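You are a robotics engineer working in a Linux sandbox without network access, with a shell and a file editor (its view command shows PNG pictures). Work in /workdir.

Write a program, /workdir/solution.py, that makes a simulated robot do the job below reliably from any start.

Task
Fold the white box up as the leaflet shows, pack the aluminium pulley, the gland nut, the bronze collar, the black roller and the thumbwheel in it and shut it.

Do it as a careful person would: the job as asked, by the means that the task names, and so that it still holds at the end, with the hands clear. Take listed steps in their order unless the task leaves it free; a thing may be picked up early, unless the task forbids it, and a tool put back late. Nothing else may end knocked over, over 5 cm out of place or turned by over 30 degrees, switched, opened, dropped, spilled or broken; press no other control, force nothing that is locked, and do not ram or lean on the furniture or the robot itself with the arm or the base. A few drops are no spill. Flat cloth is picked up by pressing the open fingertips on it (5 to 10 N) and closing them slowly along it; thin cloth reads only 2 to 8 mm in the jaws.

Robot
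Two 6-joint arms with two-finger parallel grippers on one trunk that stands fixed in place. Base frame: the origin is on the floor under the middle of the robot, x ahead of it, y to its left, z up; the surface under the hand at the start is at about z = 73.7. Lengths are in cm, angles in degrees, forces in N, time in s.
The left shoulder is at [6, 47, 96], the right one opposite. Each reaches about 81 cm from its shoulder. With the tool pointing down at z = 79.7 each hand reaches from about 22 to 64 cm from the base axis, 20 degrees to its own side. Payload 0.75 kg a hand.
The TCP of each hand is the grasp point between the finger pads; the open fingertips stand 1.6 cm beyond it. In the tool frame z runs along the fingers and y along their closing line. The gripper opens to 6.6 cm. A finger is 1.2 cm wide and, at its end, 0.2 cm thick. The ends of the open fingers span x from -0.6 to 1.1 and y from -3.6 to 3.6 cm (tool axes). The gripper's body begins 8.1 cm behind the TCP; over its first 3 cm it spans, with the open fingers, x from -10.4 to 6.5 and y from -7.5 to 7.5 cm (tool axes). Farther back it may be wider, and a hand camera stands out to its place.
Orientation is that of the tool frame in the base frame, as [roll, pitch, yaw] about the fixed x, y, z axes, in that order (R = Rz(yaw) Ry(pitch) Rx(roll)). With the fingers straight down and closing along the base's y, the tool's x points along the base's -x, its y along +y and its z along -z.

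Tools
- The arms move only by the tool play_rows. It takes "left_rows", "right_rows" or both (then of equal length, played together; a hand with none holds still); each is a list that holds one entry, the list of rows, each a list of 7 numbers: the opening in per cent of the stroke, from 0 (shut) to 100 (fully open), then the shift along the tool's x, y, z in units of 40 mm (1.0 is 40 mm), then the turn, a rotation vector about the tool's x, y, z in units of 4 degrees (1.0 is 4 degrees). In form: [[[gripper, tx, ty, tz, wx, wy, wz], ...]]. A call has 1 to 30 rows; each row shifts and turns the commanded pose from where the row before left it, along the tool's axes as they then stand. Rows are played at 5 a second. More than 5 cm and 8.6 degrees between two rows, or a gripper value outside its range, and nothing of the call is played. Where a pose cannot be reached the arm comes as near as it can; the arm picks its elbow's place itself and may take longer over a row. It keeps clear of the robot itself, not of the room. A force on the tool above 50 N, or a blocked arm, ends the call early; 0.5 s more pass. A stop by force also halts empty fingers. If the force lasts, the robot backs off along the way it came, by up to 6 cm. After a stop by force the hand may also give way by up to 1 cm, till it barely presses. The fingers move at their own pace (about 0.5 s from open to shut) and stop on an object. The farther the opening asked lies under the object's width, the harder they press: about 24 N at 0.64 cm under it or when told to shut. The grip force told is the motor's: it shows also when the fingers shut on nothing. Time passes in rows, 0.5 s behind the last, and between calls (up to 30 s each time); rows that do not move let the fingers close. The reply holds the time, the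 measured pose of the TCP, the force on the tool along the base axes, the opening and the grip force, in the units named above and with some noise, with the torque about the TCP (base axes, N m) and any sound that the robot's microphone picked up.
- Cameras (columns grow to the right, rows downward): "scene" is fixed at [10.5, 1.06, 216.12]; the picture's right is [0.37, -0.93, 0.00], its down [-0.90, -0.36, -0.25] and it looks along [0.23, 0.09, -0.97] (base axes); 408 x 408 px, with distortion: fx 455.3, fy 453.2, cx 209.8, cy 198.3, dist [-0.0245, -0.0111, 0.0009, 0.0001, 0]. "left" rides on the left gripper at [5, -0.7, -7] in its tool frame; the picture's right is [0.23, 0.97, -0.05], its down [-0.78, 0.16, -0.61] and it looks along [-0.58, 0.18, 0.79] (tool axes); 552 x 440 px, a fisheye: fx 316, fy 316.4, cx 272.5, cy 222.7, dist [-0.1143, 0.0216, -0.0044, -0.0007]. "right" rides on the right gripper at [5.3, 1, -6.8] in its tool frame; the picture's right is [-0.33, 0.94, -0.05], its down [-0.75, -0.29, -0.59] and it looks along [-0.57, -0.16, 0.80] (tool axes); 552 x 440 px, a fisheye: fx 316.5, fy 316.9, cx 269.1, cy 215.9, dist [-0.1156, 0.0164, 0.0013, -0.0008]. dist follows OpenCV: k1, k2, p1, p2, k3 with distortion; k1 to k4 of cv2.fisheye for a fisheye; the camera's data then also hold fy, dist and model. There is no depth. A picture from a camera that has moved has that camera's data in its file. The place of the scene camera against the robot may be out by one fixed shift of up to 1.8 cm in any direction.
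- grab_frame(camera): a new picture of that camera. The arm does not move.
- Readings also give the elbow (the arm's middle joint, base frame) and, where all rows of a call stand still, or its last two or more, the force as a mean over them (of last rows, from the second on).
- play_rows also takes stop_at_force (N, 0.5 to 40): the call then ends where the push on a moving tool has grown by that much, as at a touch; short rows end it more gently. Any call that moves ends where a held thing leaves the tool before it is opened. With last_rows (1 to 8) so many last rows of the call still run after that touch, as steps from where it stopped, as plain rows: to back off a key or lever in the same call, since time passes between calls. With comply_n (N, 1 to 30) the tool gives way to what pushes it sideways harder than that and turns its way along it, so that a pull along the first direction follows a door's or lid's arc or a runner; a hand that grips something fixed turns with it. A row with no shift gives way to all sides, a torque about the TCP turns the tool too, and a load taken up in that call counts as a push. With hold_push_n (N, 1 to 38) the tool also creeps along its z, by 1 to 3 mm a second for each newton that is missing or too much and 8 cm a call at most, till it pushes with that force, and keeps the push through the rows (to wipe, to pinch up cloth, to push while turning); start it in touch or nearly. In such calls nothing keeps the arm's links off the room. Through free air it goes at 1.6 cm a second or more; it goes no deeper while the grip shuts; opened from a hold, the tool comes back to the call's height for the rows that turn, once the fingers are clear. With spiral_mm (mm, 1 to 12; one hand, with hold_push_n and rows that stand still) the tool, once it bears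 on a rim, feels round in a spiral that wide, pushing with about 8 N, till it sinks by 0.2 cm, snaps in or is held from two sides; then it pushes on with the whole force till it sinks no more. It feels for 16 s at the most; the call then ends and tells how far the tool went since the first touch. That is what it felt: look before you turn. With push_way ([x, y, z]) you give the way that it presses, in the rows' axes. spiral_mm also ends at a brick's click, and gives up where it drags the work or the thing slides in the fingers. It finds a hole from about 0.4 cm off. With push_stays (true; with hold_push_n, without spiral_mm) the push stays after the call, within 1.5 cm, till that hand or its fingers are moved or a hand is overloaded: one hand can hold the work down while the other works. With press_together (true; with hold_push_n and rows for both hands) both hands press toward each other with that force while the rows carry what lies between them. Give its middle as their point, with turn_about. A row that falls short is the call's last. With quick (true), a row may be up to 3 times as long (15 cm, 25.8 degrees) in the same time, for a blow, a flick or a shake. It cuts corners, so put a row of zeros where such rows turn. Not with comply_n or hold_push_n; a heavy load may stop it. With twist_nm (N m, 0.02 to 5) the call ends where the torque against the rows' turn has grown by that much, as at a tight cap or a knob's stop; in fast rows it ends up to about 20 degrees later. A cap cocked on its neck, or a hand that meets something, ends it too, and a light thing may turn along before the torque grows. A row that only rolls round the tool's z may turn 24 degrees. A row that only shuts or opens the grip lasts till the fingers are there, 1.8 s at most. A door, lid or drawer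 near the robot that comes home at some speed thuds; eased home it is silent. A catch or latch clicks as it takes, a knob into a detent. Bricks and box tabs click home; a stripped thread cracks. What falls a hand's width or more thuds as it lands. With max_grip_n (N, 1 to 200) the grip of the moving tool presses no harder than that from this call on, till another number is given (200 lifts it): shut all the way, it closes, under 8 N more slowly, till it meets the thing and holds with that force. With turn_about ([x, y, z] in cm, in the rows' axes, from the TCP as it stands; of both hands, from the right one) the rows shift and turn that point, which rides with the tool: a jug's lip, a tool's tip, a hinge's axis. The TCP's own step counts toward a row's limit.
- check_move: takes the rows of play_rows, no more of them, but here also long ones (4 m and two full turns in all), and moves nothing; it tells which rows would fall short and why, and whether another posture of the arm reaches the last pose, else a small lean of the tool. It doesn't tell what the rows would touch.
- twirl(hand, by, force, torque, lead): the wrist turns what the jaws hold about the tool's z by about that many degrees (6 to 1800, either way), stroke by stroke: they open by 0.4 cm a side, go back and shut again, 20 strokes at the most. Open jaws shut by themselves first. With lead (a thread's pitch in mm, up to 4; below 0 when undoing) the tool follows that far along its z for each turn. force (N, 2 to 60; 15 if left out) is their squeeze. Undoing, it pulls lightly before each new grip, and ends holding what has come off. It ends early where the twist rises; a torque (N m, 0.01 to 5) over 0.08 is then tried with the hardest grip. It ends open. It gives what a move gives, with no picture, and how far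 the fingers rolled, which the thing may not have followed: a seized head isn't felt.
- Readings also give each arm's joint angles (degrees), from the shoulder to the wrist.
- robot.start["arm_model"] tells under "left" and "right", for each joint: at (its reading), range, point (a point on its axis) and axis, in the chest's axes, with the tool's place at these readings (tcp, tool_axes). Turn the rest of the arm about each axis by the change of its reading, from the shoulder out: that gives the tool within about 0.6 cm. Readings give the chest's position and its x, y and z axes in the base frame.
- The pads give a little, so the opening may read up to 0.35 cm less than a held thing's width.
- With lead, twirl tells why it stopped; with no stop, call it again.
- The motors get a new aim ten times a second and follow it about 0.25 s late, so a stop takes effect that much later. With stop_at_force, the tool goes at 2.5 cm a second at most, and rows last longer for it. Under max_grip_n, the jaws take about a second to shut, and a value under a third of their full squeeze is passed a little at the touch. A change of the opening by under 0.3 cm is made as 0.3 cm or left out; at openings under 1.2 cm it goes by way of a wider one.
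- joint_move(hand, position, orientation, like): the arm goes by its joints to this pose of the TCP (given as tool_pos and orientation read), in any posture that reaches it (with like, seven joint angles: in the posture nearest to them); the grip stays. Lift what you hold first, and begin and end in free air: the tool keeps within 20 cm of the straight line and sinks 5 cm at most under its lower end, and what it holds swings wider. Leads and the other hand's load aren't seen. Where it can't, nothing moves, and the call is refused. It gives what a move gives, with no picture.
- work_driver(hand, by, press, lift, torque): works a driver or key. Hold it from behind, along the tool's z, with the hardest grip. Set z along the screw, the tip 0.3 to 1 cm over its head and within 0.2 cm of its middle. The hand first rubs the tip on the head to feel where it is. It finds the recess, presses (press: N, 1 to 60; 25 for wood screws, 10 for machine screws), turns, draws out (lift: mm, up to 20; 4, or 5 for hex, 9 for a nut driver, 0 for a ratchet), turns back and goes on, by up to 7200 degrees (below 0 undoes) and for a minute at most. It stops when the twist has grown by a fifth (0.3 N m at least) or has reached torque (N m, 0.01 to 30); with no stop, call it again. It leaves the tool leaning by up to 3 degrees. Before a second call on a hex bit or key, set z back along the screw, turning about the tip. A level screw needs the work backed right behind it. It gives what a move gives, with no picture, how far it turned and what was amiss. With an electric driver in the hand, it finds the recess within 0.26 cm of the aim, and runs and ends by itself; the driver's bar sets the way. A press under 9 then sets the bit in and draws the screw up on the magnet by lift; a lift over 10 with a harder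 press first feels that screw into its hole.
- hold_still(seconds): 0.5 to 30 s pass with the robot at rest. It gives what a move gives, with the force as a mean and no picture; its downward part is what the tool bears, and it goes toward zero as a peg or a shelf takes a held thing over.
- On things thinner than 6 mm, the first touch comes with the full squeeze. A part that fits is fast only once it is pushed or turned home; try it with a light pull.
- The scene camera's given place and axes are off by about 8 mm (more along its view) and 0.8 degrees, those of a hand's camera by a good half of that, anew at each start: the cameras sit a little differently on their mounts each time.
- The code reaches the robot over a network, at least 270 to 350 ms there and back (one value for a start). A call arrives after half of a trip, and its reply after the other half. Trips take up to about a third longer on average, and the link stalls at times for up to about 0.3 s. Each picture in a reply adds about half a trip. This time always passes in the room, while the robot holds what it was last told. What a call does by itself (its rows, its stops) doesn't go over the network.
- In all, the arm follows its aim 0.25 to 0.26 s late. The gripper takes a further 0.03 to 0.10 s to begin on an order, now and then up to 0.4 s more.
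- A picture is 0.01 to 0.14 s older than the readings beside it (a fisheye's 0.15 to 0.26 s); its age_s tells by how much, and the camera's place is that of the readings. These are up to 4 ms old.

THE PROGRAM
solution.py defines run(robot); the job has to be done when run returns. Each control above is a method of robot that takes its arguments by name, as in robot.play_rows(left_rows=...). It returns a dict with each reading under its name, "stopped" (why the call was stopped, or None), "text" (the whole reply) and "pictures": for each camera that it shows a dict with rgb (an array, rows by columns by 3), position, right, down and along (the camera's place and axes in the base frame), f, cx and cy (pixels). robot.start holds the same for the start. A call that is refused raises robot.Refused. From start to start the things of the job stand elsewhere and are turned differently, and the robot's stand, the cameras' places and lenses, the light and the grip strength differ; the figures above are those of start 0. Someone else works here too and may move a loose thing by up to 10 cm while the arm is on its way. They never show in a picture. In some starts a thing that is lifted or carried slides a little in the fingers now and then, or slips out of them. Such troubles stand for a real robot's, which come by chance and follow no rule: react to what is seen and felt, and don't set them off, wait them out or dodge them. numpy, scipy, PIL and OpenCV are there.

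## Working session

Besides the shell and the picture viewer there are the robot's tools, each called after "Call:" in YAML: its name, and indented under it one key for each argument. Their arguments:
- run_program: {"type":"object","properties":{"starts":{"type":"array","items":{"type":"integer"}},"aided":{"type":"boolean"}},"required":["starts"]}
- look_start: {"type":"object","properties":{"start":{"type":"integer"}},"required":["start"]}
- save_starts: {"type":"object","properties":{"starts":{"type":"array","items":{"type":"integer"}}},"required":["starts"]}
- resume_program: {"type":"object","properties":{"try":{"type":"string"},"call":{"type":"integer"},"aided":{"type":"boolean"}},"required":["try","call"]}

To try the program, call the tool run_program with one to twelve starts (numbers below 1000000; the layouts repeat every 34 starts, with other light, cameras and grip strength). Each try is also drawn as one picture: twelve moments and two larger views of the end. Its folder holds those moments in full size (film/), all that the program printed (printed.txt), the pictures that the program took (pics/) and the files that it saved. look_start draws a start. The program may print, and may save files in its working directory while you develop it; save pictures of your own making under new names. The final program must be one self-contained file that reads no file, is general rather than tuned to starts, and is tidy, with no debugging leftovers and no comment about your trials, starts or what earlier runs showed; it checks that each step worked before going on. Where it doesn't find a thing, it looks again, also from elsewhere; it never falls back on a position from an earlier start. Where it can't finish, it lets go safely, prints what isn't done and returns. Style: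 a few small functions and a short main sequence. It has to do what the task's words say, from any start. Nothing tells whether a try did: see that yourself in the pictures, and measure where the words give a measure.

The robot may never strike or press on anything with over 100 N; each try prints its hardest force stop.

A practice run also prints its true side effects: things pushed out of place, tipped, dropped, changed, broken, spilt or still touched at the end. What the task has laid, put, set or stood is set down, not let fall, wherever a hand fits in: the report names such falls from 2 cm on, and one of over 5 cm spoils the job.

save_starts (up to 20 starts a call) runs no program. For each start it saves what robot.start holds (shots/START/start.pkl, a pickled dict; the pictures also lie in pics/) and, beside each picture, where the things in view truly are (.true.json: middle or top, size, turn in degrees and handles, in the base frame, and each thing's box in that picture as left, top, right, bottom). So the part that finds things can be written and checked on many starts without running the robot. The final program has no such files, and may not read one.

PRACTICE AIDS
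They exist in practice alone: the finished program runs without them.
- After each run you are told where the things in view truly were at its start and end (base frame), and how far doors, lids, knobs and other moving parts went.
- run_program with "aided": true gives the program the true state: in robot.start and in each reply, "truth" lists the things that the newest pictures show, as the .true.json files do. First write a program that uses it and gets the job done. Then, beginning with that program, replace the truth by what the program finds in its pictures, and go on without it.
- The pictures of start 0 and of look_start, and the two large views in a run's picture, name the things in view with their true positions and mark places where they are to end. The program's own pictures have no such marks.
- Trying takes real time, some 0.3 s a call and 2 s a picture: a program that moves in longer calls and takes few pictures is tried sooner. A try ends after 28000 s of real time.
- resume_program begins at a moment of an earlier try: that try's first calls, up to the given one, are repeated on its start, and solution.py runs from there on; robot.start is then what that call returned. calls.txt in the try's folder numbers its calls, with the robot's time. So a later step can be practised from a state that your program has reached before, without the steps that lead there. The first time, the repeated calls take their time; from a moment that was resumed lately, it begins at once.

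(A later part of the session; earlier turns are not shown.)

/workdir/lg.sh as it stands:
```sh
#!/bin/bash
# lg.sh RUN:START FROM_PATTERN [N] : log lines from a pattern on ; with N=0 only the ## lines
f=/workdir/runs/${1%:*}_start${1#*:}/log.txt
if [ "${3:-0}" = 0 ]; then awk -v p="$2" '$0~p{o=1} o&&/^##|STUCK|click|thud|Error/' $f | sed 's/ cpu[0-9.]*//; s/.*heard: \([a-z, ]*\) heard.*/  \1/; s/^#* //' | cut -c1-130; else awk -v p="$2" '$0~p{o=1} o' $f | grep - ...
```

View /workdir/tmp/v.png

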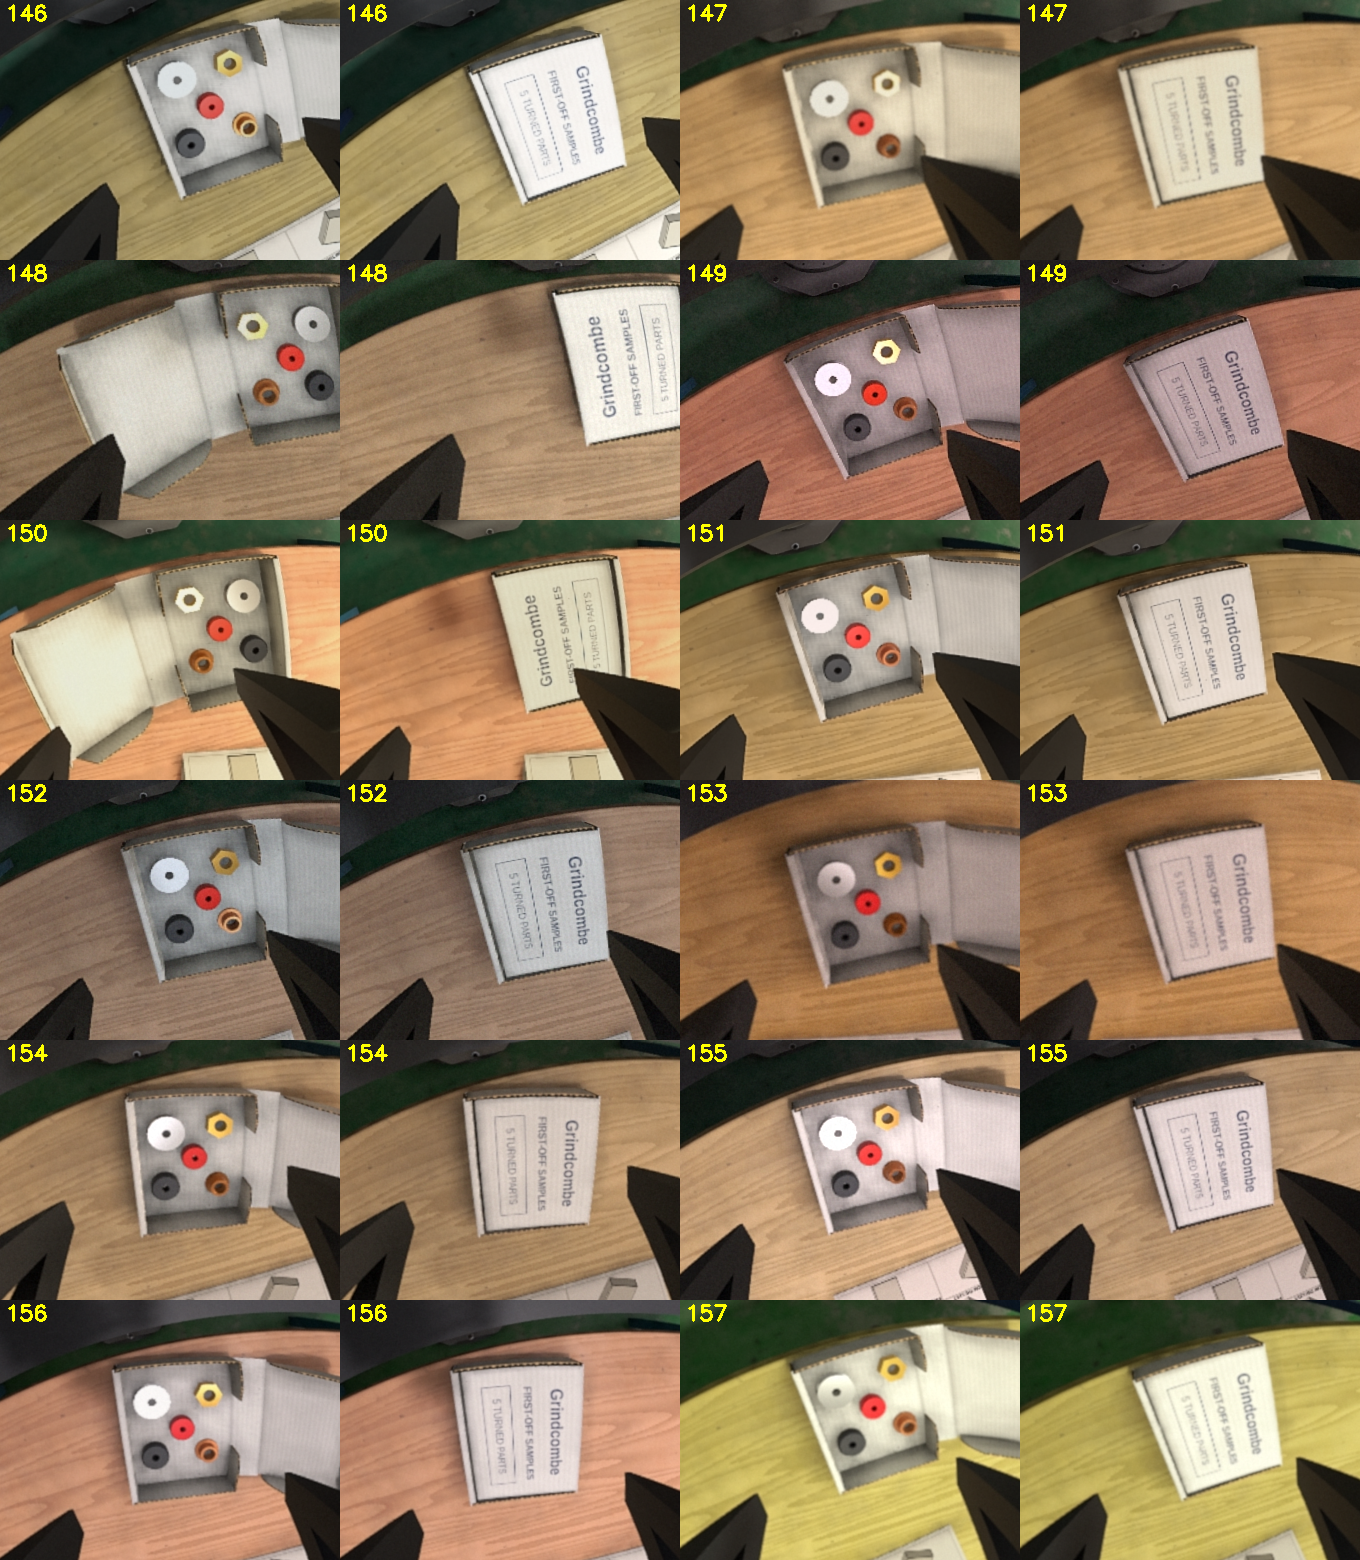

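```bash
cd /workdir && ./lg.sh 066:146 'part|STUCK|COLLAR|collar' 60; cat final.sh; wc -l src/*.py
```

```text
## 117 survey box[43.6 2.4 -0.3]  None z 73.36 rms 0.29 leaf [67 10 73] cpu6.4 roller[52 -25] pulley[32 34] thumbwheel[52 -33] nut[36 -21] collar[33 4
### 117 STEP far side
## 124 part pulley[32 34] cpu0.1
## 124 move aluminium pulley left [32 33 74] [28 54 74] tilt 18
## 148 part nut[36 -21] cpu0.1
## 148 move gland nut right [36 -20 74] [42 -36 74] tilt 18
## 166 slide [39.0 -1.5 -11.9] room 2.2
   grip room [2. 2. 2. 2. 2. 2.] ['right', 'left']
## 194 look p28 box[39.0 -1.5 -11.9] Rs=0 cpu0.2
197 l[-5.1 -2.8 10.9] e[-0.02 0.13 0.58] F[-7 8 3] w6.6
201 l[-5.1 -2.6 0.4] e[-0.01 0.25 -0.03] F[-5 11 32] w3.3
## 204 glance p29 box[39.0 -1.7 -11.9] Rs=0 cpu0.1
208 r[12.7 -2.4 11.9] e[0.10 0.19 0.97] F[-7 -4 3] w6.6
210 r[12.6 -2.7 0.9] e[0.01 -0.15 0.06] F[-16 -12 11] w6.5
211 r[12.0 -2.6 0.9] e[-0.06 -0.04 0.00] F[22 5 -6] w6.6
217 r[13.0 -2.6 3.5] e[0.03 -0.04 0.19] F[-14 -7 3] w6.6
218 r[11.7 -2.5 1.3] e[0.18 0.01 0.10] F[15 9 -7] w6.6
221 r[10.6 -2.5 3.6] e[0.31 0.03 0.10] F[18 7 -9] w6.6
222 r[8.4 -2.5 5.0] e[0.08 0.07 0.26] F[16 5 -4] w6.6
224 r[5.8 -2.5 5.1] e[-0.19 0.11 0.16] F[13 4 -2] w6.6
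226 r[4.0 -2.5 4.0] e[0.05 0.09 0.26] F[8 2 6] w6.6
228 r[3.9 -2.3 3.4] e[0.83 0.11 1.15] F[3 -3 18] w6.5
230 r[3.7 -2.3 3.1] e[0.61 0.13 0.89] F[6 -1 19] w6.6
231 r[3.3 -2.4 2.4] e[0.21 0.17 0.20] F[7 -0 14] w6.6
237 r[8.6 -2.7 11.8] e[0.09 -0.09 0.30] F[0 0 -6] w6.6
239 r[-1.8 -43.4 30.9] e[0.36 0.14 0.24] F[7 1 4] w6.6
243 l[-5.1 -2.6 10.2] e[-0.01 -0.09 -0.20] F[-1 -1 -6] w3.3
## 257 look p31 box[39.0 -1.6 -11.9] Rs=90 cpu0.2
### 257 STEP near side
## 257 slide [42.9 1.8 1.9] room 2.2
   grip room [2.   2.   2.   2.   2.   1.26] ['right']
260 r[10.2 -3.8 12.8] e[-0.03 -0.17 0.50] F[-9 -6 3] w6.6
263 r[10.0 -3.2 3.2] e[-0.04 0.44 -0.16] F[-8 -6 5] w0.2
266 r[13.8 2.9 3.3] e[0.00 -0.09 -0.03] F[-16 -11 4] w0.2
269 r[13.7 3.0 12.3] e[-0.15 0.06 -0.01] F[1 -0 -5] w6.6
## 285 look p33 box[42.9 1.5 1.7] Ls=0 Lfe=0 Lbe=0 cpu0.2
288 l[5.0 -2.8 11.1] e[0.03 0.13 0.77] F[-11 9 2] w6.6
291 l[5.1 -2.7 0.5] e[0.09 0.23 0.08] F[-11 11 29] w3.3
## 295 glance p34 box[42.9 1.5 1.7] Ls=0 Lfe=0 Lbe=0 cpu0.1
298 r[-12.1 -2.2 11.9] e[0.44 0.35 1.04] F[1 2 4] w6.6
300 r[-12.6 -2.5 0.7] e[-0.02 0.01 -0.04] F[-2 -6 9] w6.6
302 r[-12.0 -2.6 0.7] e[0.08 -0.11 0.03] F[-16 -10 8] w6.6
308 r[-13.3 -2.0 3.3] e[-0.35 0.50 0.24] F[2 2 4] w6.6
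309 r[-11.8 -2.4 1.0] e[-0.30 0.10 0.03] F[-8 -11 4] w6.6
311 r[-10.9 -2.2 3.2] e[-0.62 0.27 -0.09] F[-7 -2 -8] w6.6
313 r[-7.4 -2.4 5.3] e[0.91 0.19 0.75] F[-11 -8 5] w6.6
315 r[-5.9 -2.3 5.0] e[0.07 0.25 0.34] F[-12 -8 4] w6.6
317 r[-3.9 -2.3 3.9] e[0.03 0.21 0.45] F[-12 -10 7] w6.6
319 r[-3.3 -2.2 3.1] e[-0.18 0.28 1.12] F[-15 -18 22] w6.6
321 r[-2.9 -2.4 2.4] e[0.20 0.18 0.35] F[-9 -7 16] w6.6
326 r[-8.5 -2.5 11.4] e[-0.06 0.04 0.13] F[-0 -0 -6] w6.6
328 r[-15.9 -44.9 30.9] e[0.45 0.10 0.22] F[6 2 4] w6.6
332 l[5.0 -2.8 10.5] e[-0.06 -0.09 0.01] F[0 -0 -6] w3.3
## 346 look p36 box[43.1 1.3 1.7] Ls=90 Lfe=-40 Lbe=-40 cpu0.2
### 346 STEP near front ear
348 l[0.0 15.8 10.6] e[-0.00 0.23 0.38] F[-8 5 2] w6.6
352 l[-0.1 15.5 0.4] e[-0.07 -0.03 0.04] F[-9 5 31] w3.3
## 356 glance p37 box[43.1 1.4 1.5] Lfe=-40 cpu0.1
359 r[-11.8 -10.8 11.0] e[0.10 0.46 0.74] F[1 1 3] w6.6
362 r[-10.3 -11.7 3.4] e[-0.08 -0.13 0.05] F[-8 -10 4] w0.2
#!/bin/bash
cd /workdir; cat src/[1-9]*.py | grep -v '# dev$' > solution.py && python -c "import ast;ast.parse(open('solution.py').read())"; grep -n 'DEV\|log(' solution.py | grep -v np.log; wc solution.py
  319 src/1arm.py
   95 src/2box.py
  318 src/3see.py
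  196 src/4job.py
  405 src/5fold.py
  198 src/6pack.py
 1531 total
```

```bash
cd /workdir && cat src/6pack.py
```

```text
# ---- Packing, and the job as a whole ----

PACKING_TILT = 18
ATTEMPTS = 5


def grasp_pose(spot, heading, tilt, height=0.0):
    """Fingers on both sides of a part at a spot, leaning toward a heading."""
    way = X * cosd(heading) + Y * sind(heading)
    return dict(tip=spot + (height + 0.35 + 0.49 * abs(sind(tilt))) * Z + 0.8 * sind(tilt) * way, R=frame(leaning(way, tilt), -way))


def heading_of(way):
    return np.degrees(np.arctan2(way[1], way[0]))


def best_heading(job, hand, name, spot, tilt):
    """The heading at which the open hand has room round a part at a spot on the table, or None."""
    others = [(job.box.points(), 0.5)] + [([at + Z], PARTS[other][0] + 0.3) for other, at in job.parts.items() if other != name]

    def room(heading):
        path = [grasp_pose(spot, heading, tilt, height) for height in (0, 4, 9)]
        return min(1.5, *job.room(hand, path), *[gap(balls(path), other) for other in others])
    heading = max(heading_of(outward(hand, spot)) + np.array(sorted(range(-90, 91, 15), key=abs)), key=room)
    return heading if room(heading) > 0.2 else None


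def carry_path(job, source, target, tilt):
    """Up from one grasp (spot and heading), just over whatever of the box lies between, and down to another."""
    line, points = np.linspace(np.r_[source], np.r_[target], 16), job.box.points()
    tops = (points[:, 2] - 3 * np.maximum(cdist(line[:, :2], points[:, :2]) - 9, 0)).max(axis=1, initial=job.ground)
    return ([grasp_pose(*source, tilt)] + [grasp_pose(p[:3], p[3], tilt, top + 3 - p[2]) for p, top in zip(line, tops)]
            + [grasp_pose(*target, tilt, 1.5), grasp_pose(*target, tilt)])


def move_part(job, hand, name, path):
    """Carry a part along a path; if the hand is stopped on the way, it goes back with the part."""
    hands, arm = job.hands, job.hands.arm[hand]
    first, last = (to | dict(tip=to['tip'] + 9 * Z, grip=100) for to in (path[0], path[-1]))
    hands.run_path(hand, [first, path[0] | dict(grip=100, pause=0), path[0] | dict(grip=0, pause=0.8)])
    try:
        if not -0.6 < arm.width - 2 * PARTS[name][0] < 1.3:
            raise Stuck(f'the {name} is not well between the fingers')
        hands.follow(hand, path[1:-1] + [path[-1] | dict(grip=0, pause=0.4)], step=2.5)
        if arm.pose()[0][2] - arm.goal[0][2] > PART_HEIGHT + 0.5:
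            raise Stuck(f'the {name} does not come down in its place')
    except Stuck:
        if arm.width > 1:
            hands.run_path(hand, path[cdist([arm.pose()[0]], [to['tip'] for to in path[:-2]]).argmin()::-1])
            hands.open(hand)
        raise
    finally:
        job.parts[name] = np.r_[arm.pose()[0][:2], job.ground]
    hands.move(hand, grip=min(100, (arm.width + 1.1) / 0.066), wait=4)
    hands.move(hand, tip=last['tip'])


def work_area(job, plans):
    """The ground that the box and the low parts of the hands will sweep in some plans, each with its folds."""
    box, points = job.box, []
    for plan, result in plans:
        place = best_place(job, box, plan, result)
        points += [box.moved(p).points() for p in np.linspace(box.place(), place, 3)]
        middles, radii = balls(sum(plan(box.moved(place)).values(), []))
        points.append(middles[middles[:, 2] - radii < job.ground + 3])
        box = box.moved(place, result)
    return Area(np.concatenate(points))


def set_aside(job, _, name, area):
    """Put a part down within easy reach and well clear of an area."""
    spot = job.find_part(name)
    hand, spots = nearer_hand(spot), level(job.ground, GRID[::4, ::4]).reshape(-1, 3)
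    apart = cdist(spots, [SHOULDER[hand] * [1, 1, 0.77]] + [at for other, at in job.parts.items() if other != name])
    spots = spots[(job.table.inside(spots) > 4.5) & (job.leaflet.gap(spots) > 7) & (apart.min(axis=1) > 7.5)
                  & (apart[:, 0] < 61) & (spots[:, 0] > 27)]
    spots = spots[np.argsort(np.maximum(area.inside(spots), -12) + 0.05 * np.linalg.norm(spots - spot, axis=1))]
    for tilt in (PACKING_TILT, 5, 30, -10, 42, -25):
        heading = best_heading(job, hand, name, spot, tilt)
        for target in spots[:40 * (heading is not None)]:
            end = best_heading(job, hand, name, target, tilt)
            if end is not None and min(job.room(hand, path := carry_path(job, (spot, heading), (target, end), tilt))) > 0.2:
                move_part(job, hand, name, path)
                return job.hands.park(hand)
    raise Stuck(f'the {name} cannot be taken where it lies')


def make_room(job, attempt, plans):
    """Set parts aside and slide the box till the first of the plans can be carried out."""
    if attempt:
        job.look(plans[0][1])
    for _ in range(6):
        area, margin = work_area(job, plans[:1]), 4.5 + 0.2 * np.ptp(job.box.points()[:, 2])
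        in_way = [name for name, spot in job.parts.items() if name not in job.done and area.inside([spot]) > -margin]
        for name in in_way:
            persist(job, set_aside, name, work_area(job, plans))
        place = best_place(job, job.box, *plans[0])
        if np.all(place == job.box.place()):
            return
        slide_box(job, place)
        job.look()


def persist(job, action, *details):
    """Try action(job, attempt, ...) again, from parked hands, when it gets stuck."""
    for attempt in range(ATTEMPTS):
        try:
            return action(job, attempt, *details)
        except (Stuck, job.robot.Refused):
            log('   STUCK', sys.exc_info()[1])  # dev
            job.hands.retreat()
            if attempt == ATTEMPTS - 1:
                raise


def seat(box, hand, name):
    return box.at([*PARTS[name][3], HALF_CARD]), heading_of(box.axes() @ toward_box(box, hand))


def packing_paths(box):
    return {hand: [grasp_pose(*seat(box, hand, name), PACKING_TILT, height) for name in PARTS
                   for height in (0, 19 if hand == box.lid_hand else 10)] for hand in SIDE}


def put_in_box(job, attempt, name, spot):
    """Carry a part from a spot to its seat, by way of an easier spot if need be, and see that it is there."""
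    if best_heading(job, nearer_hand(spot), name, spot, PACKING_TILT) is None:
        if job.box.holds(spot):
            return
        set_aside(job, attempt, name, Area(job.box.points()))
        spot = job.find_part(name)
    hand = nearer_hand(spot)
    heading = best_heading(job, hand, name, spot, PACKING_TILT)
    if heading is None:
        raise Stuck(f'the {name} cannot be taken where it lies')
    path = carry_path(job, (spot, heading), seat(job.box, hand, name), PACKING_TILT)
    move_part(job, hand, name, path)
    job.hands.play({hand: [path[-3]]})
    job.hands.park(hand)
    seen = find_parts(job.look(), job.box.middle, (10, 10), 0.2)
    if name not in seen or not job.box.holds(seen[name]):
        raise Stuck(f'the {name} does not show in the box')


def pack(job, attempt, name):
    """A part that left the fingers inside the box and shows nowhere else is taken to be hidden in it."""
    if attempt:
        job.look()
    let_go_inside = attempt and name in job.parts and job.box.holds(job.parts[name])
    try:
        spot = job.find_part(name)
        if np.linalg.norm(spot - job.box.at([*PARTS[name][3], 0])) > 1.5:
            put_in_box(job, attempt, name, spot)
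    except Unseen:
        if not let_go_inside:
            raise
    job.done.add(name)


def plan_of(step):
    return functools.partial(step_paths, step), step.result


def fold(job, attempt, step, *later):
    """Do a step of the leaflet. It gets stuck unless the fingers feel the card come along."""
    hands, hand = job.hands, worker(step, job.box)
    make_room(job, attempt, [plan_of(s) for s in (step, *later)])
    hands.run_path(OTHER[hand], step.hold(job.box, OTHER[hand]))
    job.glance(hand)
    hands.go(hand, step.path(job.box, step.name)[0])
    if step.work:
        step.work(job, step.name, attempt)
    else:
        hands.follow(hand, step.path(job.box, step.name))
    hands.park(hand)
    hands.let_go(OTHER[hand])
    job.box.fold |= step.result
    job.look(step.result if step is SHUT else ())
    if step is SHUT and sum(job.box.fold[name] for name in step.result) < 168:
        raise Stuck('the lid does not stay shut')
    job.done.add(step.name)


def run(robot):
    job, steps = Job(robot), FOLDS + [SHUT]
    try:
        persist(job, Job.survey)
        for i in range(len(FOLDS)):
            persist(job, fold, *steps[i:])
        persist(job, make_room, [(packing_paths, {}), plan_of(SHUT)])
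        for name in PARTS:
            persist(job, pack, name)
        persist(job, fold, SHUT)
    except (Stuck, robot.Refused) as trouble:
        left = [name for name in (*(step.name for step in FOLDS), *PARTS, SHUT.name) if name not in job.done]
        print(f'Stopped because {trouble}. Not folded, packed or shut: {", ".join(left)}.')
```

```bash
cd /workdir && cat src/3see.py
```

```text
# ---- Seeing ----

# The robot's base plate reaches this far ahead and this high; only flat card passes under it.
STAND_EDGE, STAND_TOP = 17.8, 84
STAND = rim([(x, y, STAND_TOP - 1) for y, x in mirrored([(65, -30), (65, STAND_EDGE + 0.5)])])
CELL = 0.5
GRID = np.dstack(np.meshgrid(np.arange(0, 100, CELL), np.arange(-80, 80, CELL)))


def level(z, grid=GRID):
    return np.dstack([grid, np.full(grid.shape[:2], z)])


def blur(image, sigma):
    return cv2.GaussianBlur(image.astype(np.float32), (0, 0), sigma)


def disc(radius):
    return cv2.getStructuringElement(cv2.MORPH_ELLIPSE, (2 * radius + 1,) * 2)


def sample(image, pixels):
    return cv2.remap(image, pixels.astype(np.float32), None, cv2.INTER_LINEAR)


def fill(shape, polygons):
    mask = np.zeros(shape[:2], np.uint8)
    for polygon in polygons:
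        cv2.fillPoly(mask, [np.round(polygon * 16).astype(np.int32)], 1, shift=4)
    return mask


def strokes(lines, step):
    """Short pieces, as pairs of points, spread along some lines."""
    return np.array([[a + (b - a) * t, a + (b - a) * (t + 0.01)] for a, b in np.array(lines, float)
                     for n in [int(np.linalg.norm(b - a) / step)] for t in (np.arange(n) + 0.5) / max(n, 1)])


def split(values):
    """The medians of the two groups that some values fall into."""
    low, high = np.percentile(values, [5, 80])
    for _ in range(5):
        middle = (low + high) / 2
        low, high = np.median(values[values <= middle]), np.median(values[values >= middle])
    return low, high


class View:
    """A fisheye picture and where it was taken from."""

    def __init__(self, picture):
        self.rgb, self.place = blur(picture['rgb'], 0.7), np.array(picture['position'])
        self.axes = Rot.from_matrix(np.column_stack([picture[k] for k in ('right', 'down', 'along')])).as_matrix()
        self.focal, self.centre = (picture['f'], picture['fy']), (picture['cx'], picture['cy'])
        self.lens = [*picture['dist'][::-1], 1]
        self.light, self.grey = self.rgb[..., :2].max(axis=2) + 3, self.rgb[..., 2] + 3
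        self.tint = np.log(self.light / self.grey)

    def pixels(self, points):
        p = (points - self.place) @ self.axes
        r = np.hypot(p[..., 0], p[..., 1]) + 1e-9
        t = np.minimum(np.arctan2(r, p[..., 2]), 1.4)
        return p[..., :2] * (t * np.polyval(self.lens, t * t) / r)[..., None] * self.focal + self.centre

    def silhouette(self, faces):
        """The pixels that the white faces of the box cover."""
        faces = [points + HALF_CARD * normal * np.sign(normal @ (self.place - points[0])) for points, normal in faces]
        pixels = self.pixels(np.concatenate(faces))
        return fill(self.card.shape, np.split(pixels, np.cumsum([len(face) for face in faces])[:-1]))

    def edges(self, pieces, reach):
        """Which pieces of an outline have an edge near them, those edges' pixels, and their normals."""
        a, b = self.pixels(pieces).transpose(1, 0, 2)
        normal = (b - a)[:, ::-1] * [-1, 1] / (np.linalg.norm(b - a, axis=1)[:, None] + 1e-9)
        steps = np.arange(-reach - 2, reach + 2.1, 0.5)
        across = a[:, None] + normal[:, None] * steps[:, None]
        grey, card = sample(self.grey, across), sample(self.card, across)
        drop = np.maximum(grey[:, 3:-5] - grey[:, 5:-3], 0)
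        score = drop * (card[:, :-8] > 0.3) * (card[:, 8:] < -0.3)
        weight = drop ** 2 * (np.abs(np.arange(drop.shape[1]) - score.argmax(axis=1)[:, None]) <= 3) + 1e-9
        found = score.max(axis=1) > 4
        return found, (a + normal * (weight @ steps[4:-4] / weight.sum(axis=1))[:, None])[found], normal[found]


def align(views, arrange, values, reaches):
    """Fit the values with which arrange(values) lays an outline on the edges in the views."""
    for reach in reaches:
        pieces = arrange(values)
        edges = [view.edges(pieces, reach) for view in views]

        def misfit(x):
            points = arrange(x)[:, 0]
            return np.concatenate([np.sum((view.pixels(points[found]) - edge) * normal, axis=1)
                                   for view, (found, edge, normal) in zip(views, edges)])
        miss, unity = misfit(values), np.eye(len(values))
        slope, step = np.array([misfit(values + 0.001 * e) - miss for e in unity]) / 0.001, 0 * values
        for _ in range(8):
            weighted = slope / ((reach / 5) ** 2 + (miss + step @ slope) ** 2) / 2
            step = -np.linalg.solve(weighted @ slope.T + unity, weighted @ miss + values)
        values = values + step
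    miss = misfit(values)
    DEV['miss'] = miss, edges  # dev
    return values, np.mean(np.abs(np.append(miss, 9)) < 1.5)


class Camera:
    """A hand's camera: how it sits behind the fingers, and what card and wood look like to it."""

    def __init__(self, arm, picture):
        self.arm, self.mount = arm, View(picture)
        tip, R = arm.pose()
        self.given = self.mount.place, self.mount.axes = (self.mount.place - tip) @ R, R.T @ self.mount.axes
        self.aim = unit(self.mount.axes @ [0, -sind(35), cosd(35)] - 1.5 * unit(self.mount.place))

    def view(self, picture):
        view = View(picture)
        R = view.axes @ self.given[1].T
        view.camera, view.q = self, solve_joints(self.arm.hand, view.place - R @ self.given[0], R)
        return view

    def learn(self, views):
        """The open fingers are what stays dark in most of the views."""
        brightest = np.percentile([view.light for view in views], 75, axis=0).astype(np.float32)
        dark, bright = split(brightest[::4, ::4])
        fingers = np.sign(0.6 * dark + 0.4 * bright - brightest)
        self.clear = cv2.erode((fingers < 0).astype(np.float32), disc(3))
        self.bright = bright
        lit = np.concatenate([np.dstack([view.rgb, view.tint])[view.light > 0.5 * bright][::7] for view in views])
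        self.card, self.wood = split(lit[:, 3])
        self.wood_rgb = np.median(lit[np.abs(lit[:, 3] - self.wood) < 0.05, :3], axis=0)
        corner, edge = np.array([0.49, self.arm.width / 2, 0]), -0.98 * X
        lines = np.array([[corner + [0.54, 1.36, -2.7], corner + 0.19 * Y], [corner, corner + edge],
                          [corner + edge, corner + edge + [-1.62, 0.45, -4.5]]])
        pieces = strokes(np.r_[lines, lines[:, ::-1] * [1, -1, 1]], 0.15)
        self.mount.grey, self.mount.card = -brightest, fingers

        def arrange(x):
            self.mount.place, self.mount.axes = self.given[0] + 0.4 * x[:3], rotmat(0.006 * x[3:]) @ self.given[1]
            return pieces
        return align([self.mount], arrange, np.zeros(6), (25, 20, 12, 8, 4, 3))[1]

    def locate(self, view):
        """Put a view where the calibrated arm held the camera."""
        tip, R = self.arm.pose(view.q)
        view.place, view.axes = tip + R @ self.mount.place, R @ self.mount.axes

    def read(self, view):
        """Mark each pixel from 1 (card) through 0 (unknown) to -1 (something else), and the card's dark cut edges."""
        self.locate(view)
        clear = self.clear * (1 - fill(self.clear.shape, [view.pixels(STAND)]))
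        white = np.clip(((self.card + self.wood) / 2 - view.tint) * 4 / (self.wood - self.card), -1, 1)
        lit = np.clip((view.light / self.bright - np.where(white > 0, 0.35, 0.15)) * 10, 0, 1)
        view.card = (white * lit * clear).astype(np.float32)
        darker = 1 - view.light / cv2.morphologyEx(view.light, cv2.MORPH_CLOSE, disc(4))
        view.cut = blur(np.clip(darker / 0.15 - 0.6, 0, 1) * clear, 1.5)
        return view


def match(maps, shape, border, yaws, leeway):
    """The place (x, y, yaw) at which a shape lies on card and its border off card in some maps of the table."""
    best = []
    for yaw in yaws:
        inner, outer = (fill((161, 161), [np.array(p) @ turn(Z, yaw)[:2, :2].T / CELL + 80]) for p in (shape, border))
        template = 2.0 * inner - cv2.dilate(inner, disc(6)) * outer
        score = sum(cv2.dilate(s, disc(leeway)) + 0.2 * s for s in (cv2.filter2D(m, -1, template, borderType=0) for m in maps))
        best.append((score.max(), *GRID.reshape(-1, 2)[score.argmax()], yaw))
    return max(best)[1:]


def find_blank(views, height):
    maps = [np.minimum(sample(view.card, view.pixels(level(height))), GRID[..., 0] < 66) for view in views]
    x, y, yaw = match(maps, OUTLINE, mirrored([(40, -40), (40, 40)]), np.radians(np.arange(-90, 270, 6)), 6)
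    return Box([x, y, height], yaw)


def calibrate(arms, views, box, errors, reaches):
    """Fit both arms' errors and the blank's place to the blank's outline in the views."""
    outline = np.array([(x, y, HALF_CARD) for x, y in OUTLINE])
    pieces, middle, yaw = strokes(list(zip(outline, np.roll(outline, -1, axis=0))), 0.4), box.middle, box.yaw

    def arrange(x):
        box.middle, box.yaw = middle + 5 * x[:3], yaw + 0.2 * x[3]
        for arm, own in zip(arms, x[4:].reshape(2, -1)):
            arm.adjust(own)
        for view in views:
            view.camera.locate(view)
        return box.middle + pieces @ turn(Z, box.yaw).T
    values, share = align(views, arrange, np.r_[np.zeros(4), errors], reaches)
    log('   share', share, np.sum([e[0].sum() for e in DEV['miss'][1]]))  # dev
    if share < 0.75:
        arrange(0 * values)
        raise Unseen('the flat box is not to be seen')
    return values[4:]


class Leaflet:
    """The leaflet's stand, which the hands and the box keep clear of."""

    def __init__(self, views, box):
        ground = level(box.middle[2])
        card = sum(sample(view.card * (1 - view.silhouette(box.faces())), view.pixels(ground)) for view in views)
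        x, y, yaw = match([np.clip(card, -1, 1)], mirrored([(2, -21), (2, 21)]), [(-5, -24), (2, -24), (2, 24), (-5, 24)],
                          np.radians(np.arange(-70, 71, 2)), 0)
        self.axes = turn(Z, yaw)
        self.foot = [x, y, box.middle[2]] - 2 * self.axes[:, 0]

    def gap(self, points):
        x, y, z = ((points - self.foot) @ self.axes).T
        beyond = np.array([0.45 * z - 0.89 * x, np.abs(y) - 21, z - 27])
        return np.linalg.norm(np.maximum(beyond, 0), axis=0) + np.minimum(beyond.max(axis=0), 0)

    def mask(self, view):
        corners = [(x, y, z) for x, z in ((-0.7, 0), (13, 28), (21, 0)) for y in np.linspace(-22, 22, 5)]
        hull = cv2.convexHull(view.pixels(self.foot + corners @ self.axes.T).astype(np.float32))
        return fill(view.card.shape, [hull[:, 0]])


def mosaic(views, points, show):
    """The mean of show(colours) over the views, on a level grid of points; colours are logarithms against the wood."""
    total, weights = 0, 0.05
    for view in views:
        pixels, away = view.pixels(points), np.linalg.norm(points - view.place, axis=2)
        weight = sample(view.camera.clear, pixels) * (40 * (view.place[2] - points[0, 0, 2]) / away ** 2) ** 3
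        total = total + weight[..., None] * show(np.log((sample(view.rgb, pixels) + 10) / (view.camera.wood_rgb + 10)))
        weights = weights + weight[..., None]
    return total / weights


class Area:
    """The convex piece of ground that some points span."""

    def __init__(self, points):
        self.sides = ConvexHull(points[:, :2]).equations

    def inside(self, points):
        return -(np.array(points)[:, :2] @ self.sides[:, :2].T + self.sides[:, 2]).max(axis=1)


def find_table(views, box):
    r, g, b = mosaic(views, level(box.middle[2]), lambda colours: colours + 1).transpose(2, 0, 1) - 1
    wood = (np.abs(r - g) < 0.12) & (np.abs(g - b) < 0.2) & (g > -0.6) & (GRID[..., 0] < 85)
    return Area(GRID[cv2.morphologyEx(wood.astype(np.uint8), cv2.MORPH_OPEN, disc(8)) > 0])


# For each part: the radii of its top face's rim and of its hole, its colour against the wood, and its seat in the box.
PARTS = {
    'aluminium pulley': (2.52, 0.5, (0, 0.2, 0.45), (-4.3, -3.5)),
    'gland nut': (1.75, 0.82, (0, 0, -0.3), (-4.8, 4.3)),
    'bronze collar': (1.35, 0.9, (0, -0.25, -0.35), (4.9, 4.3)),
    'black roller': (2.07, 0.37, (-0.8, -0.6, -0.3), (4.6, -3.7)),
    'thumbwheel': (1.77, 0.35, (0, -1, -0.9), (0.3, 0.7)),
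}
PART_HEIGHT = 1.8


def with_edges(colours):
    """Colours followed by their edges, which are vectors at twice the edge's direction."""
    dy, dx = np.gradient(colours, axis=(0, 1))
    edges = np.sum((dx + 1j * dy) ** 2, axis=2)
    edges /= cv2.dilate(np.abs(edges), disc(1)) + 0.005
    return np.dstack([colours, edges.real, edges.imag])


def find_parts(views, middle, span, least):
    """Where the parts' rims, holes and colours show within a span round a point of the ground."""
    x, y = np.meshgrid(*[np.arange(-s - 3, s + 3, 0.15) for s in span])
    points = middle + level(PART_HEIGHT, np.dstack([x, y]))
    picture, offsets = mosaic(views, points, with_edges), np.add.outer(*np.outer([1j, 1], np.arange(-20, 21) * 0.15)) + 1e-9

    def ring(radius):
        weight = np.exp(-((np.abs(offsets) - radius) / 0.12) ** 2)
        return weight / weight.sum()

    def roundness(radius):
        kernel = ring(radius) * offsets / offsets.conj()
        return np.maximum(cv2.filter2D(picture[..., 3], -1, kernel.real) + cv2.filter2D(picture[..., 4], -1, kernel.imag), 0)

    def score(outer, hole, colour, _):
        off = cv2.filter2D(picture[..., :3], -1, ring((outer + hole) / 2)) - colour
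        return np.cbrt(roundness(outer) ** 2 * roundness(hole)) / (1 + 2 * off.var(axis=2) + 0.3 * off.mean(axis=2) ** 2)
    scores, found = np.array([score(*part) for part in PARTS.values()]), {}
    DEV['scores'] = scores.copy(), points, roundness  # dev
    while scores.max() > least:
        k, i, j = np.unravel_index(scores.argmax(), scores.shape)
        found[list(PARTS)[k]] = points[i, j] - PART_HEIGHT * Z
        scores[k] = scores[:, np.hypot(x - x[i, j], y - y[i, j]) < 3] = 0
    return found


def track(views, leaflet, box, loose=(), doubtful=()):
    """The box moved, and its loose panels turned, till its silhouettes cover the most card and the least else."""
    cards = [view.card * (1 - leaflet.mask(view)) for view in views]
    names = list(dict.fromkeys([*doubtful, *loose]))
    place, angles = box.place(), np.array([box.fold[name] for name in names])

    def posed(x):
        return box.moved(place + x[:3] * [1, 1, 0.06], zip(names, angles + 8 * x[3:]))

    @functools.cache
    def score(*x):
        trial = posed(np.array(x))
        faces, cuts = list(trial.faces()), trial.cuts()
        return sum(card[view.silhouette(faces) > 0].sum() + 25 * sample(view.cut, view.pixels(cuts[None])).sum()
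                   for view, card in zip(views, cards)) - 10 * np.abs(x).sum()

    def best(x, way, steps):
        return max((x + step * way for step in [0, *steps]), key=lambda x: score(*x))
    ways = list(np.eye(3 + len(names)))
    ways += [ways[3 + names.index(PANELS[name][0])] - 1.25 * way for name, way in zip(names, ways[3:]) if PANELS[name][0] in names]
    x = 0 * ways[0]
    for step in [2] * 3 + [1, 1, 0.5, 0.5, 0.25, 0.25, 0.25, 0.125, 0.125, 0.0625, 0.0625]:
        for i, way in enumerate(ways):
            if step == 2 and 3 <= i < 3 + len(doubtful):
                x = best(x, way, (np.arange(-48, 113, 4) - angles[i - 3]) / 8 - x[i])
            x = best(x, way, [-step, step] if step < 2 else [-4, -2, 2, 4])
    return posed(x), score(*x)
```

```bash
cd /workdir && cat src/4job.py; cat lg.sh; ls; ls runs 2>/dev/null | tail -3
```

```text
# ---- Finding things and finding room ----

# First views of the table: the fingertips' x and y, and how far the fingers lean ahead and inward.
SURVEY = [(28, 46, -3, 0), (42, 44, 15, 0), (40, 18, 28, 10), (33, 15, 6, 12), (29, 14, -8, 8)]


def stand_gap(points):
    return ((points - [STAND_EDGE, 0, STAND_TOP]) @ np.array([X, unit([0.15, 0, 1])]).T).max(axis=1)


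def leaning(way, tilt):
    return way * sind(tilt) - Z * cosd(tilt)


def outward(hand, point):
    return unit((point - SHOULDER[hand]) * [1, 1, 0])


def nearer_hand(point):
    return 'left' if point[1] > 0 else 'right'


class Job:
    """The hands, and what their cameras have found of the box, the parts, the table and the leaflet."""

    def __init__(self, robot):
        self.robot, self.hands, self.done = robot, Hands(robot, self.free_air), set()
        self.box = self.leaflet = self.table = self.ground = self.parts = None
        self.camera = {hand: Camera(arm, self.picture(hand)) for hand, arm in self.hands.arm.items()}

    def picture(self, hand):
        return self.robot.grab_frame(camera=hand)['pictures'][hand]

    def snap(self, hand, to):
        self.hands.go(hand, to)
        self.hands.open(hand)
        return self.camera[hand].view(self.picture(hand))

    def room(self, hand, path):
        """What a path has left, in cm, from each of the arm's limits, from the leaflet and from the robot's stand."""
        points, radii = balls(path)
        return [*self.hands.arm[hand].slack(path), (self.leaflet.gap(points) - radii).min(), (stand_gap(points) - radii).min()]

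    def free_air(self, points):
        gaps = [stand_gap(points)]
        if self.leaflet:
            gaps += [self.leaflet.gap(points), cdist(points, self.box.points()).min(axis=1), points[:, 2] - self.box.middle[2] - 2]
        return np.min(gaps, axis=0)

    def survey_views(self, shift=0):
        views = {}
        for hand, s in SIDE.items():
            self.hands.park(OTHER[hand])
            views[hand] = [self.snap(hand, dict(tip=np.array([x, s * (y + shift), 106.0]),
                                                R=frame([sind(ahead), -s * sind(inward), -1], -X)))
                           for x, y, ahead, inward in SURVEY]
            self.hands.park(hand)
        return views

    def close_poses(self, hand, count=6):
        """Poses that look at the blank from close by, with the arm's joints as different as they can be."""
        chance, arm, camera, poses = np.random.default_rng(0), self.hands.arm[hand], self.camera[hand], []
        for x, y, swing, tilt, roll in chance.uniform([-4, -5, -1, 5, -2.3], [4, 18, 1, 55, 2.3], (500, 5)):
            target = self.box.at([x, y, 0])
            way = turn(Z, swing) @ outward(hand, target)
            R = frame(leaning(way, tilt), -way) @ turn(Z, roll)
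            to = dict(tip=target - R @ (28 * camera.aim + camera.mount.place), R=R)
            if to['tip'][2] > target[2] + 11 and min(self.room(hand, [to])) > 3 and self.leaflet.gap(to['tip'][None]) > 18:
                poses.append((arm.joints_for(**to), to))
        chosen = poses[:1]
        while len(chosen) < min(count, len(poses)):
            chosen.append(max(poses, key=lambda pose: min(np.linalg.norm(pose[0] - q) for q, _ in chosen)))
        return [to for _, to in sorted(chosen, key=lambda pose: pose[0][5])]

    def study(self, views):
        for hand, own in views.items():
            if self.camera[hand].learn(own) < 0.7:
                raise Stuck(f'the {hand} camera does not show its fingers')
        return [self.camera[hand].read(view) for hand, own in views.items() for view in own]

    def survey(self, attempt):
        """Find everything on the table, and calibrate the arms against the flat blank."""
        taken, arms = self.survey_views(2 * attempt), self.hands.arm.values()
        views = self.study(taken)
        self.box = find_blank(views, 74)
        errors = calibrate(arms, views, self.box, np.zeros(22), (40, 30, 20, 12, 6, 3))
        self.leaflet = Leaflet(views, self.box)
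        for hand in SIDE:
            taken[hand] = taken[hand] + [self.snap(hand, to) for to in self.close_poses(hand)]
            self.hands.park(hand)
        calibrate(arms, self.study(taken), self.box, errors, (30, 15, 8, 4, 3, 3))
        self.leaflet, self.table = Leaflet(views, self.box), find_table(views, self.box)
        self.ground = self.box.middle[2] - HALF_CARD
        self.parts = find_parts(views, [48, 0, self.ground], (30, 62), 0.2)

    def lookout(self, hand, target, height):
        """The steepest view of a point from a height for which the hand has room."""
        camera, (tip, R) = self.camera[hand], self.hands.arm[OTHER[hand]].goal
        others = balls([dict(tip=tip, R=R)]), (self.box.points(), 0)

        def pose(tilt):
            R = frame(leaning(outward(hand, target), tilt), -X)
            sight = R @ camera.aim
            return dict(tip=target + sight * height / sight[2] - R @ camera.mount.place, R=R)
        return max(map(pose, range(0, 50, 5)),
                   key=lambda to: min(2, *self.room(hand, [to]), *[gap(balls([to]), other) - 4 for other in others]))

    def view_of(self, hand, target, height):
        return self.camera[hand].read(self.snap(hand, self.lookout(hand, target, height)))

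    def view_of_box(self, hand):
        return self.view_of(hand, self.box.at([0, 12 if hand == self.box.lid_hand else -2, 0]), 41)

    def look(self, hoped=()):
        """Find the box again with both hands' cameras, and how far some folds have come that were hoped for."""
        views = []
        for hand in SIDE:
            self.hands.park(OTHER[hand])
            views.append(self.view_of_box(hand))
            self.hands.park(hand)
        loose = [name for name in ('back wall', 'lid') if self.box.fold[name]]
        guesses = [{name: share * hoped[name] for name in hoped} for share in (1, 0.6, 0.3) if hoped] + [{}]
        fits = [track(views, self.leaflet, self.box.moved(self.box.place(), guess), loose, hoped) for guess in guesses]
        self.box = max(fits, key=lambda fit: fit[1])[0]
        return views

    def glance(self, hand):
        """Find the box again while the other hand holds it."""
        before = self.box.middle
        self.box = track([self.view_of_box(hand)], self.leaflet, self.box)[0]
        if np.linalg.norm(self.box.middle - before) > 1.5:
            raise Stuck('the box has moved')

    def find_part(self, name):
        """Look at a part from close by; if it is not where it was, look over the whole table."""
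        for shift in (0, 5, 10):
            if name in self.parts:
                spot = self.parts.pop(name)
                self.hands.park(OTHER[nearer_hand(spot)])
                self.parts |= find_parts([self.view_of(nearer_hand(spot), spot, 27)], spot, (12, 12), 0.33)
                if name in self.parts:
                    return self.parts[name]
            views = [self.camera[hand].read(view) for hand, own in self.survey_views(shift).items() for view in own]
            self.parts |= find_parts(views, [48, 0, self.ground], (30, 62), 0.2)
        raise Unseen(f'the {name} is not to be seen')


def best_place(job, box, plan, result):
    """The nearest place with room for the paths of plan(box) and for the box, before and after it is folded as in result."""
    shapes = box.local(np.array([box.points(), box.moved(box.place(), result).points()]))
    nearest = np.where(shapes[..., 2].max(axis=0) > 1, STAND_EDGE, STAND_EDGE - 6)
    on_table = [[-9.5 if result.get('lid', 0) > 80 else -4, y, 0] for y in (-6, 8)]

    def room(place):
        trial = box.moved(place)
        points = trial.at(shapes)
        return np.r_[np.ravel([job.room(*work) for work in plan(trial).items()]), job.leaflet.gap(points[0]).min(),
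                     (points[..., 0] - nearest).min(), job.table.inside(trial.at(on_table))]

    def settle(first):
        def cramp(d):
            left = room(here + d * scale)
            return np.r_[np.minimum(left - 2.2, 0), 3 * np.minimum(left - 0.8, 0), 0.04 * d]
        place = here + least_squares(cramp, first, ftol=0.01, x_scale=5).x * scale
        return place, room(place).min()
    here, scale = box.place(), np.array([1, 1, 0.05])
    best = here, room(here).min()
    for first in ([0, 0, 0], [0, -10, 6], [0, 10, -6], [0, -10, -6], [0, 10, 6]):
        if best[1] < 0.9:
            found = settle(first)
            best = found if found[1] > best[1] + 0.3 else best
    DEV['room'] = room(best[0])  # dev
    return best[0]


def toward_box(box, hand):
    return -Y if hand == box.lid_hand else Y


def waypoint(box, point, z, x, grip=100, finger=0 * X, push=0 * X):
    """Puts the lowest corner of the fingertips, or of the pad on the side `finger`, at a point of the box."""
    A = box.axes()
    R = frame(A @ z, A @ x)
    corner = -0.49 * np.clip(R[2, 0] * 5, -1, 1) * R[:, 0] + np.sign(R[:, 1] @ A @ finger) * 0.033 * grip * R[:, 1]
    return dict(tip=box.at(point) - corner, R=R, grip=grip, push=A @ push)


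def hold_path(box, hand, spot, force=33):
    """Down from above until the fingertips press on a spot of the blank; steeper and wider between upright walls."""
    walled = box.fold['front wall'] > 45 and hand == box.front_hand
    distance = np.linalg.norm((box.at([*spot, 0]) - SHOULDER[hand])[:2])
    way, tilt = toward_box(box, hand), min(20 if walled else 38, np.interp(distance, [35, 54], [0, 38]))
    return [waypoint(box, [*spot, z], leaning(way, tilt), -way, grip=100 if walled else 50, push=-f * Z)
            for z, f in ((10, 0), (0.7, 0), (HALF_CARD, force))]
#!/bin/bash
# lg.sh RUN:START FROM_PATTERN [N] : log lines from a pattern on ; with N=0 only the ## lines
f=/workdir/runs/${1%:*}_start${1#*:}/log.txt
if [ "${3:-0}" = 0 ]; then awk -v p="$2" '$0~p{o=1} o&&/^##|STUCK|click|thud|Error/' $f | sed 's/ cpu[0-9.]*//; s/.*heard: \([a-z, ]*\) heard.*/  \1/; s/^#* //' | cut -c1-130; else awk -v p="$2" '$0~p{o=1} o' $f | grep -v '^[0-9]* *$' | sed 's/ box=([^)]*)//; s/ *$//' | head -$3 | cut -c1-150; fi
bak
dev
dev_ok040
dry.sh
final.sh
last.sh
lg.sh
mk.sh
mkx.py
mky.py
pics
rec.pkl
rec.py
runs
seg.py
shots
show.sh
solution.py
src
start0
sum.py
tmp
066_start155
066_start156
066_start157
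```

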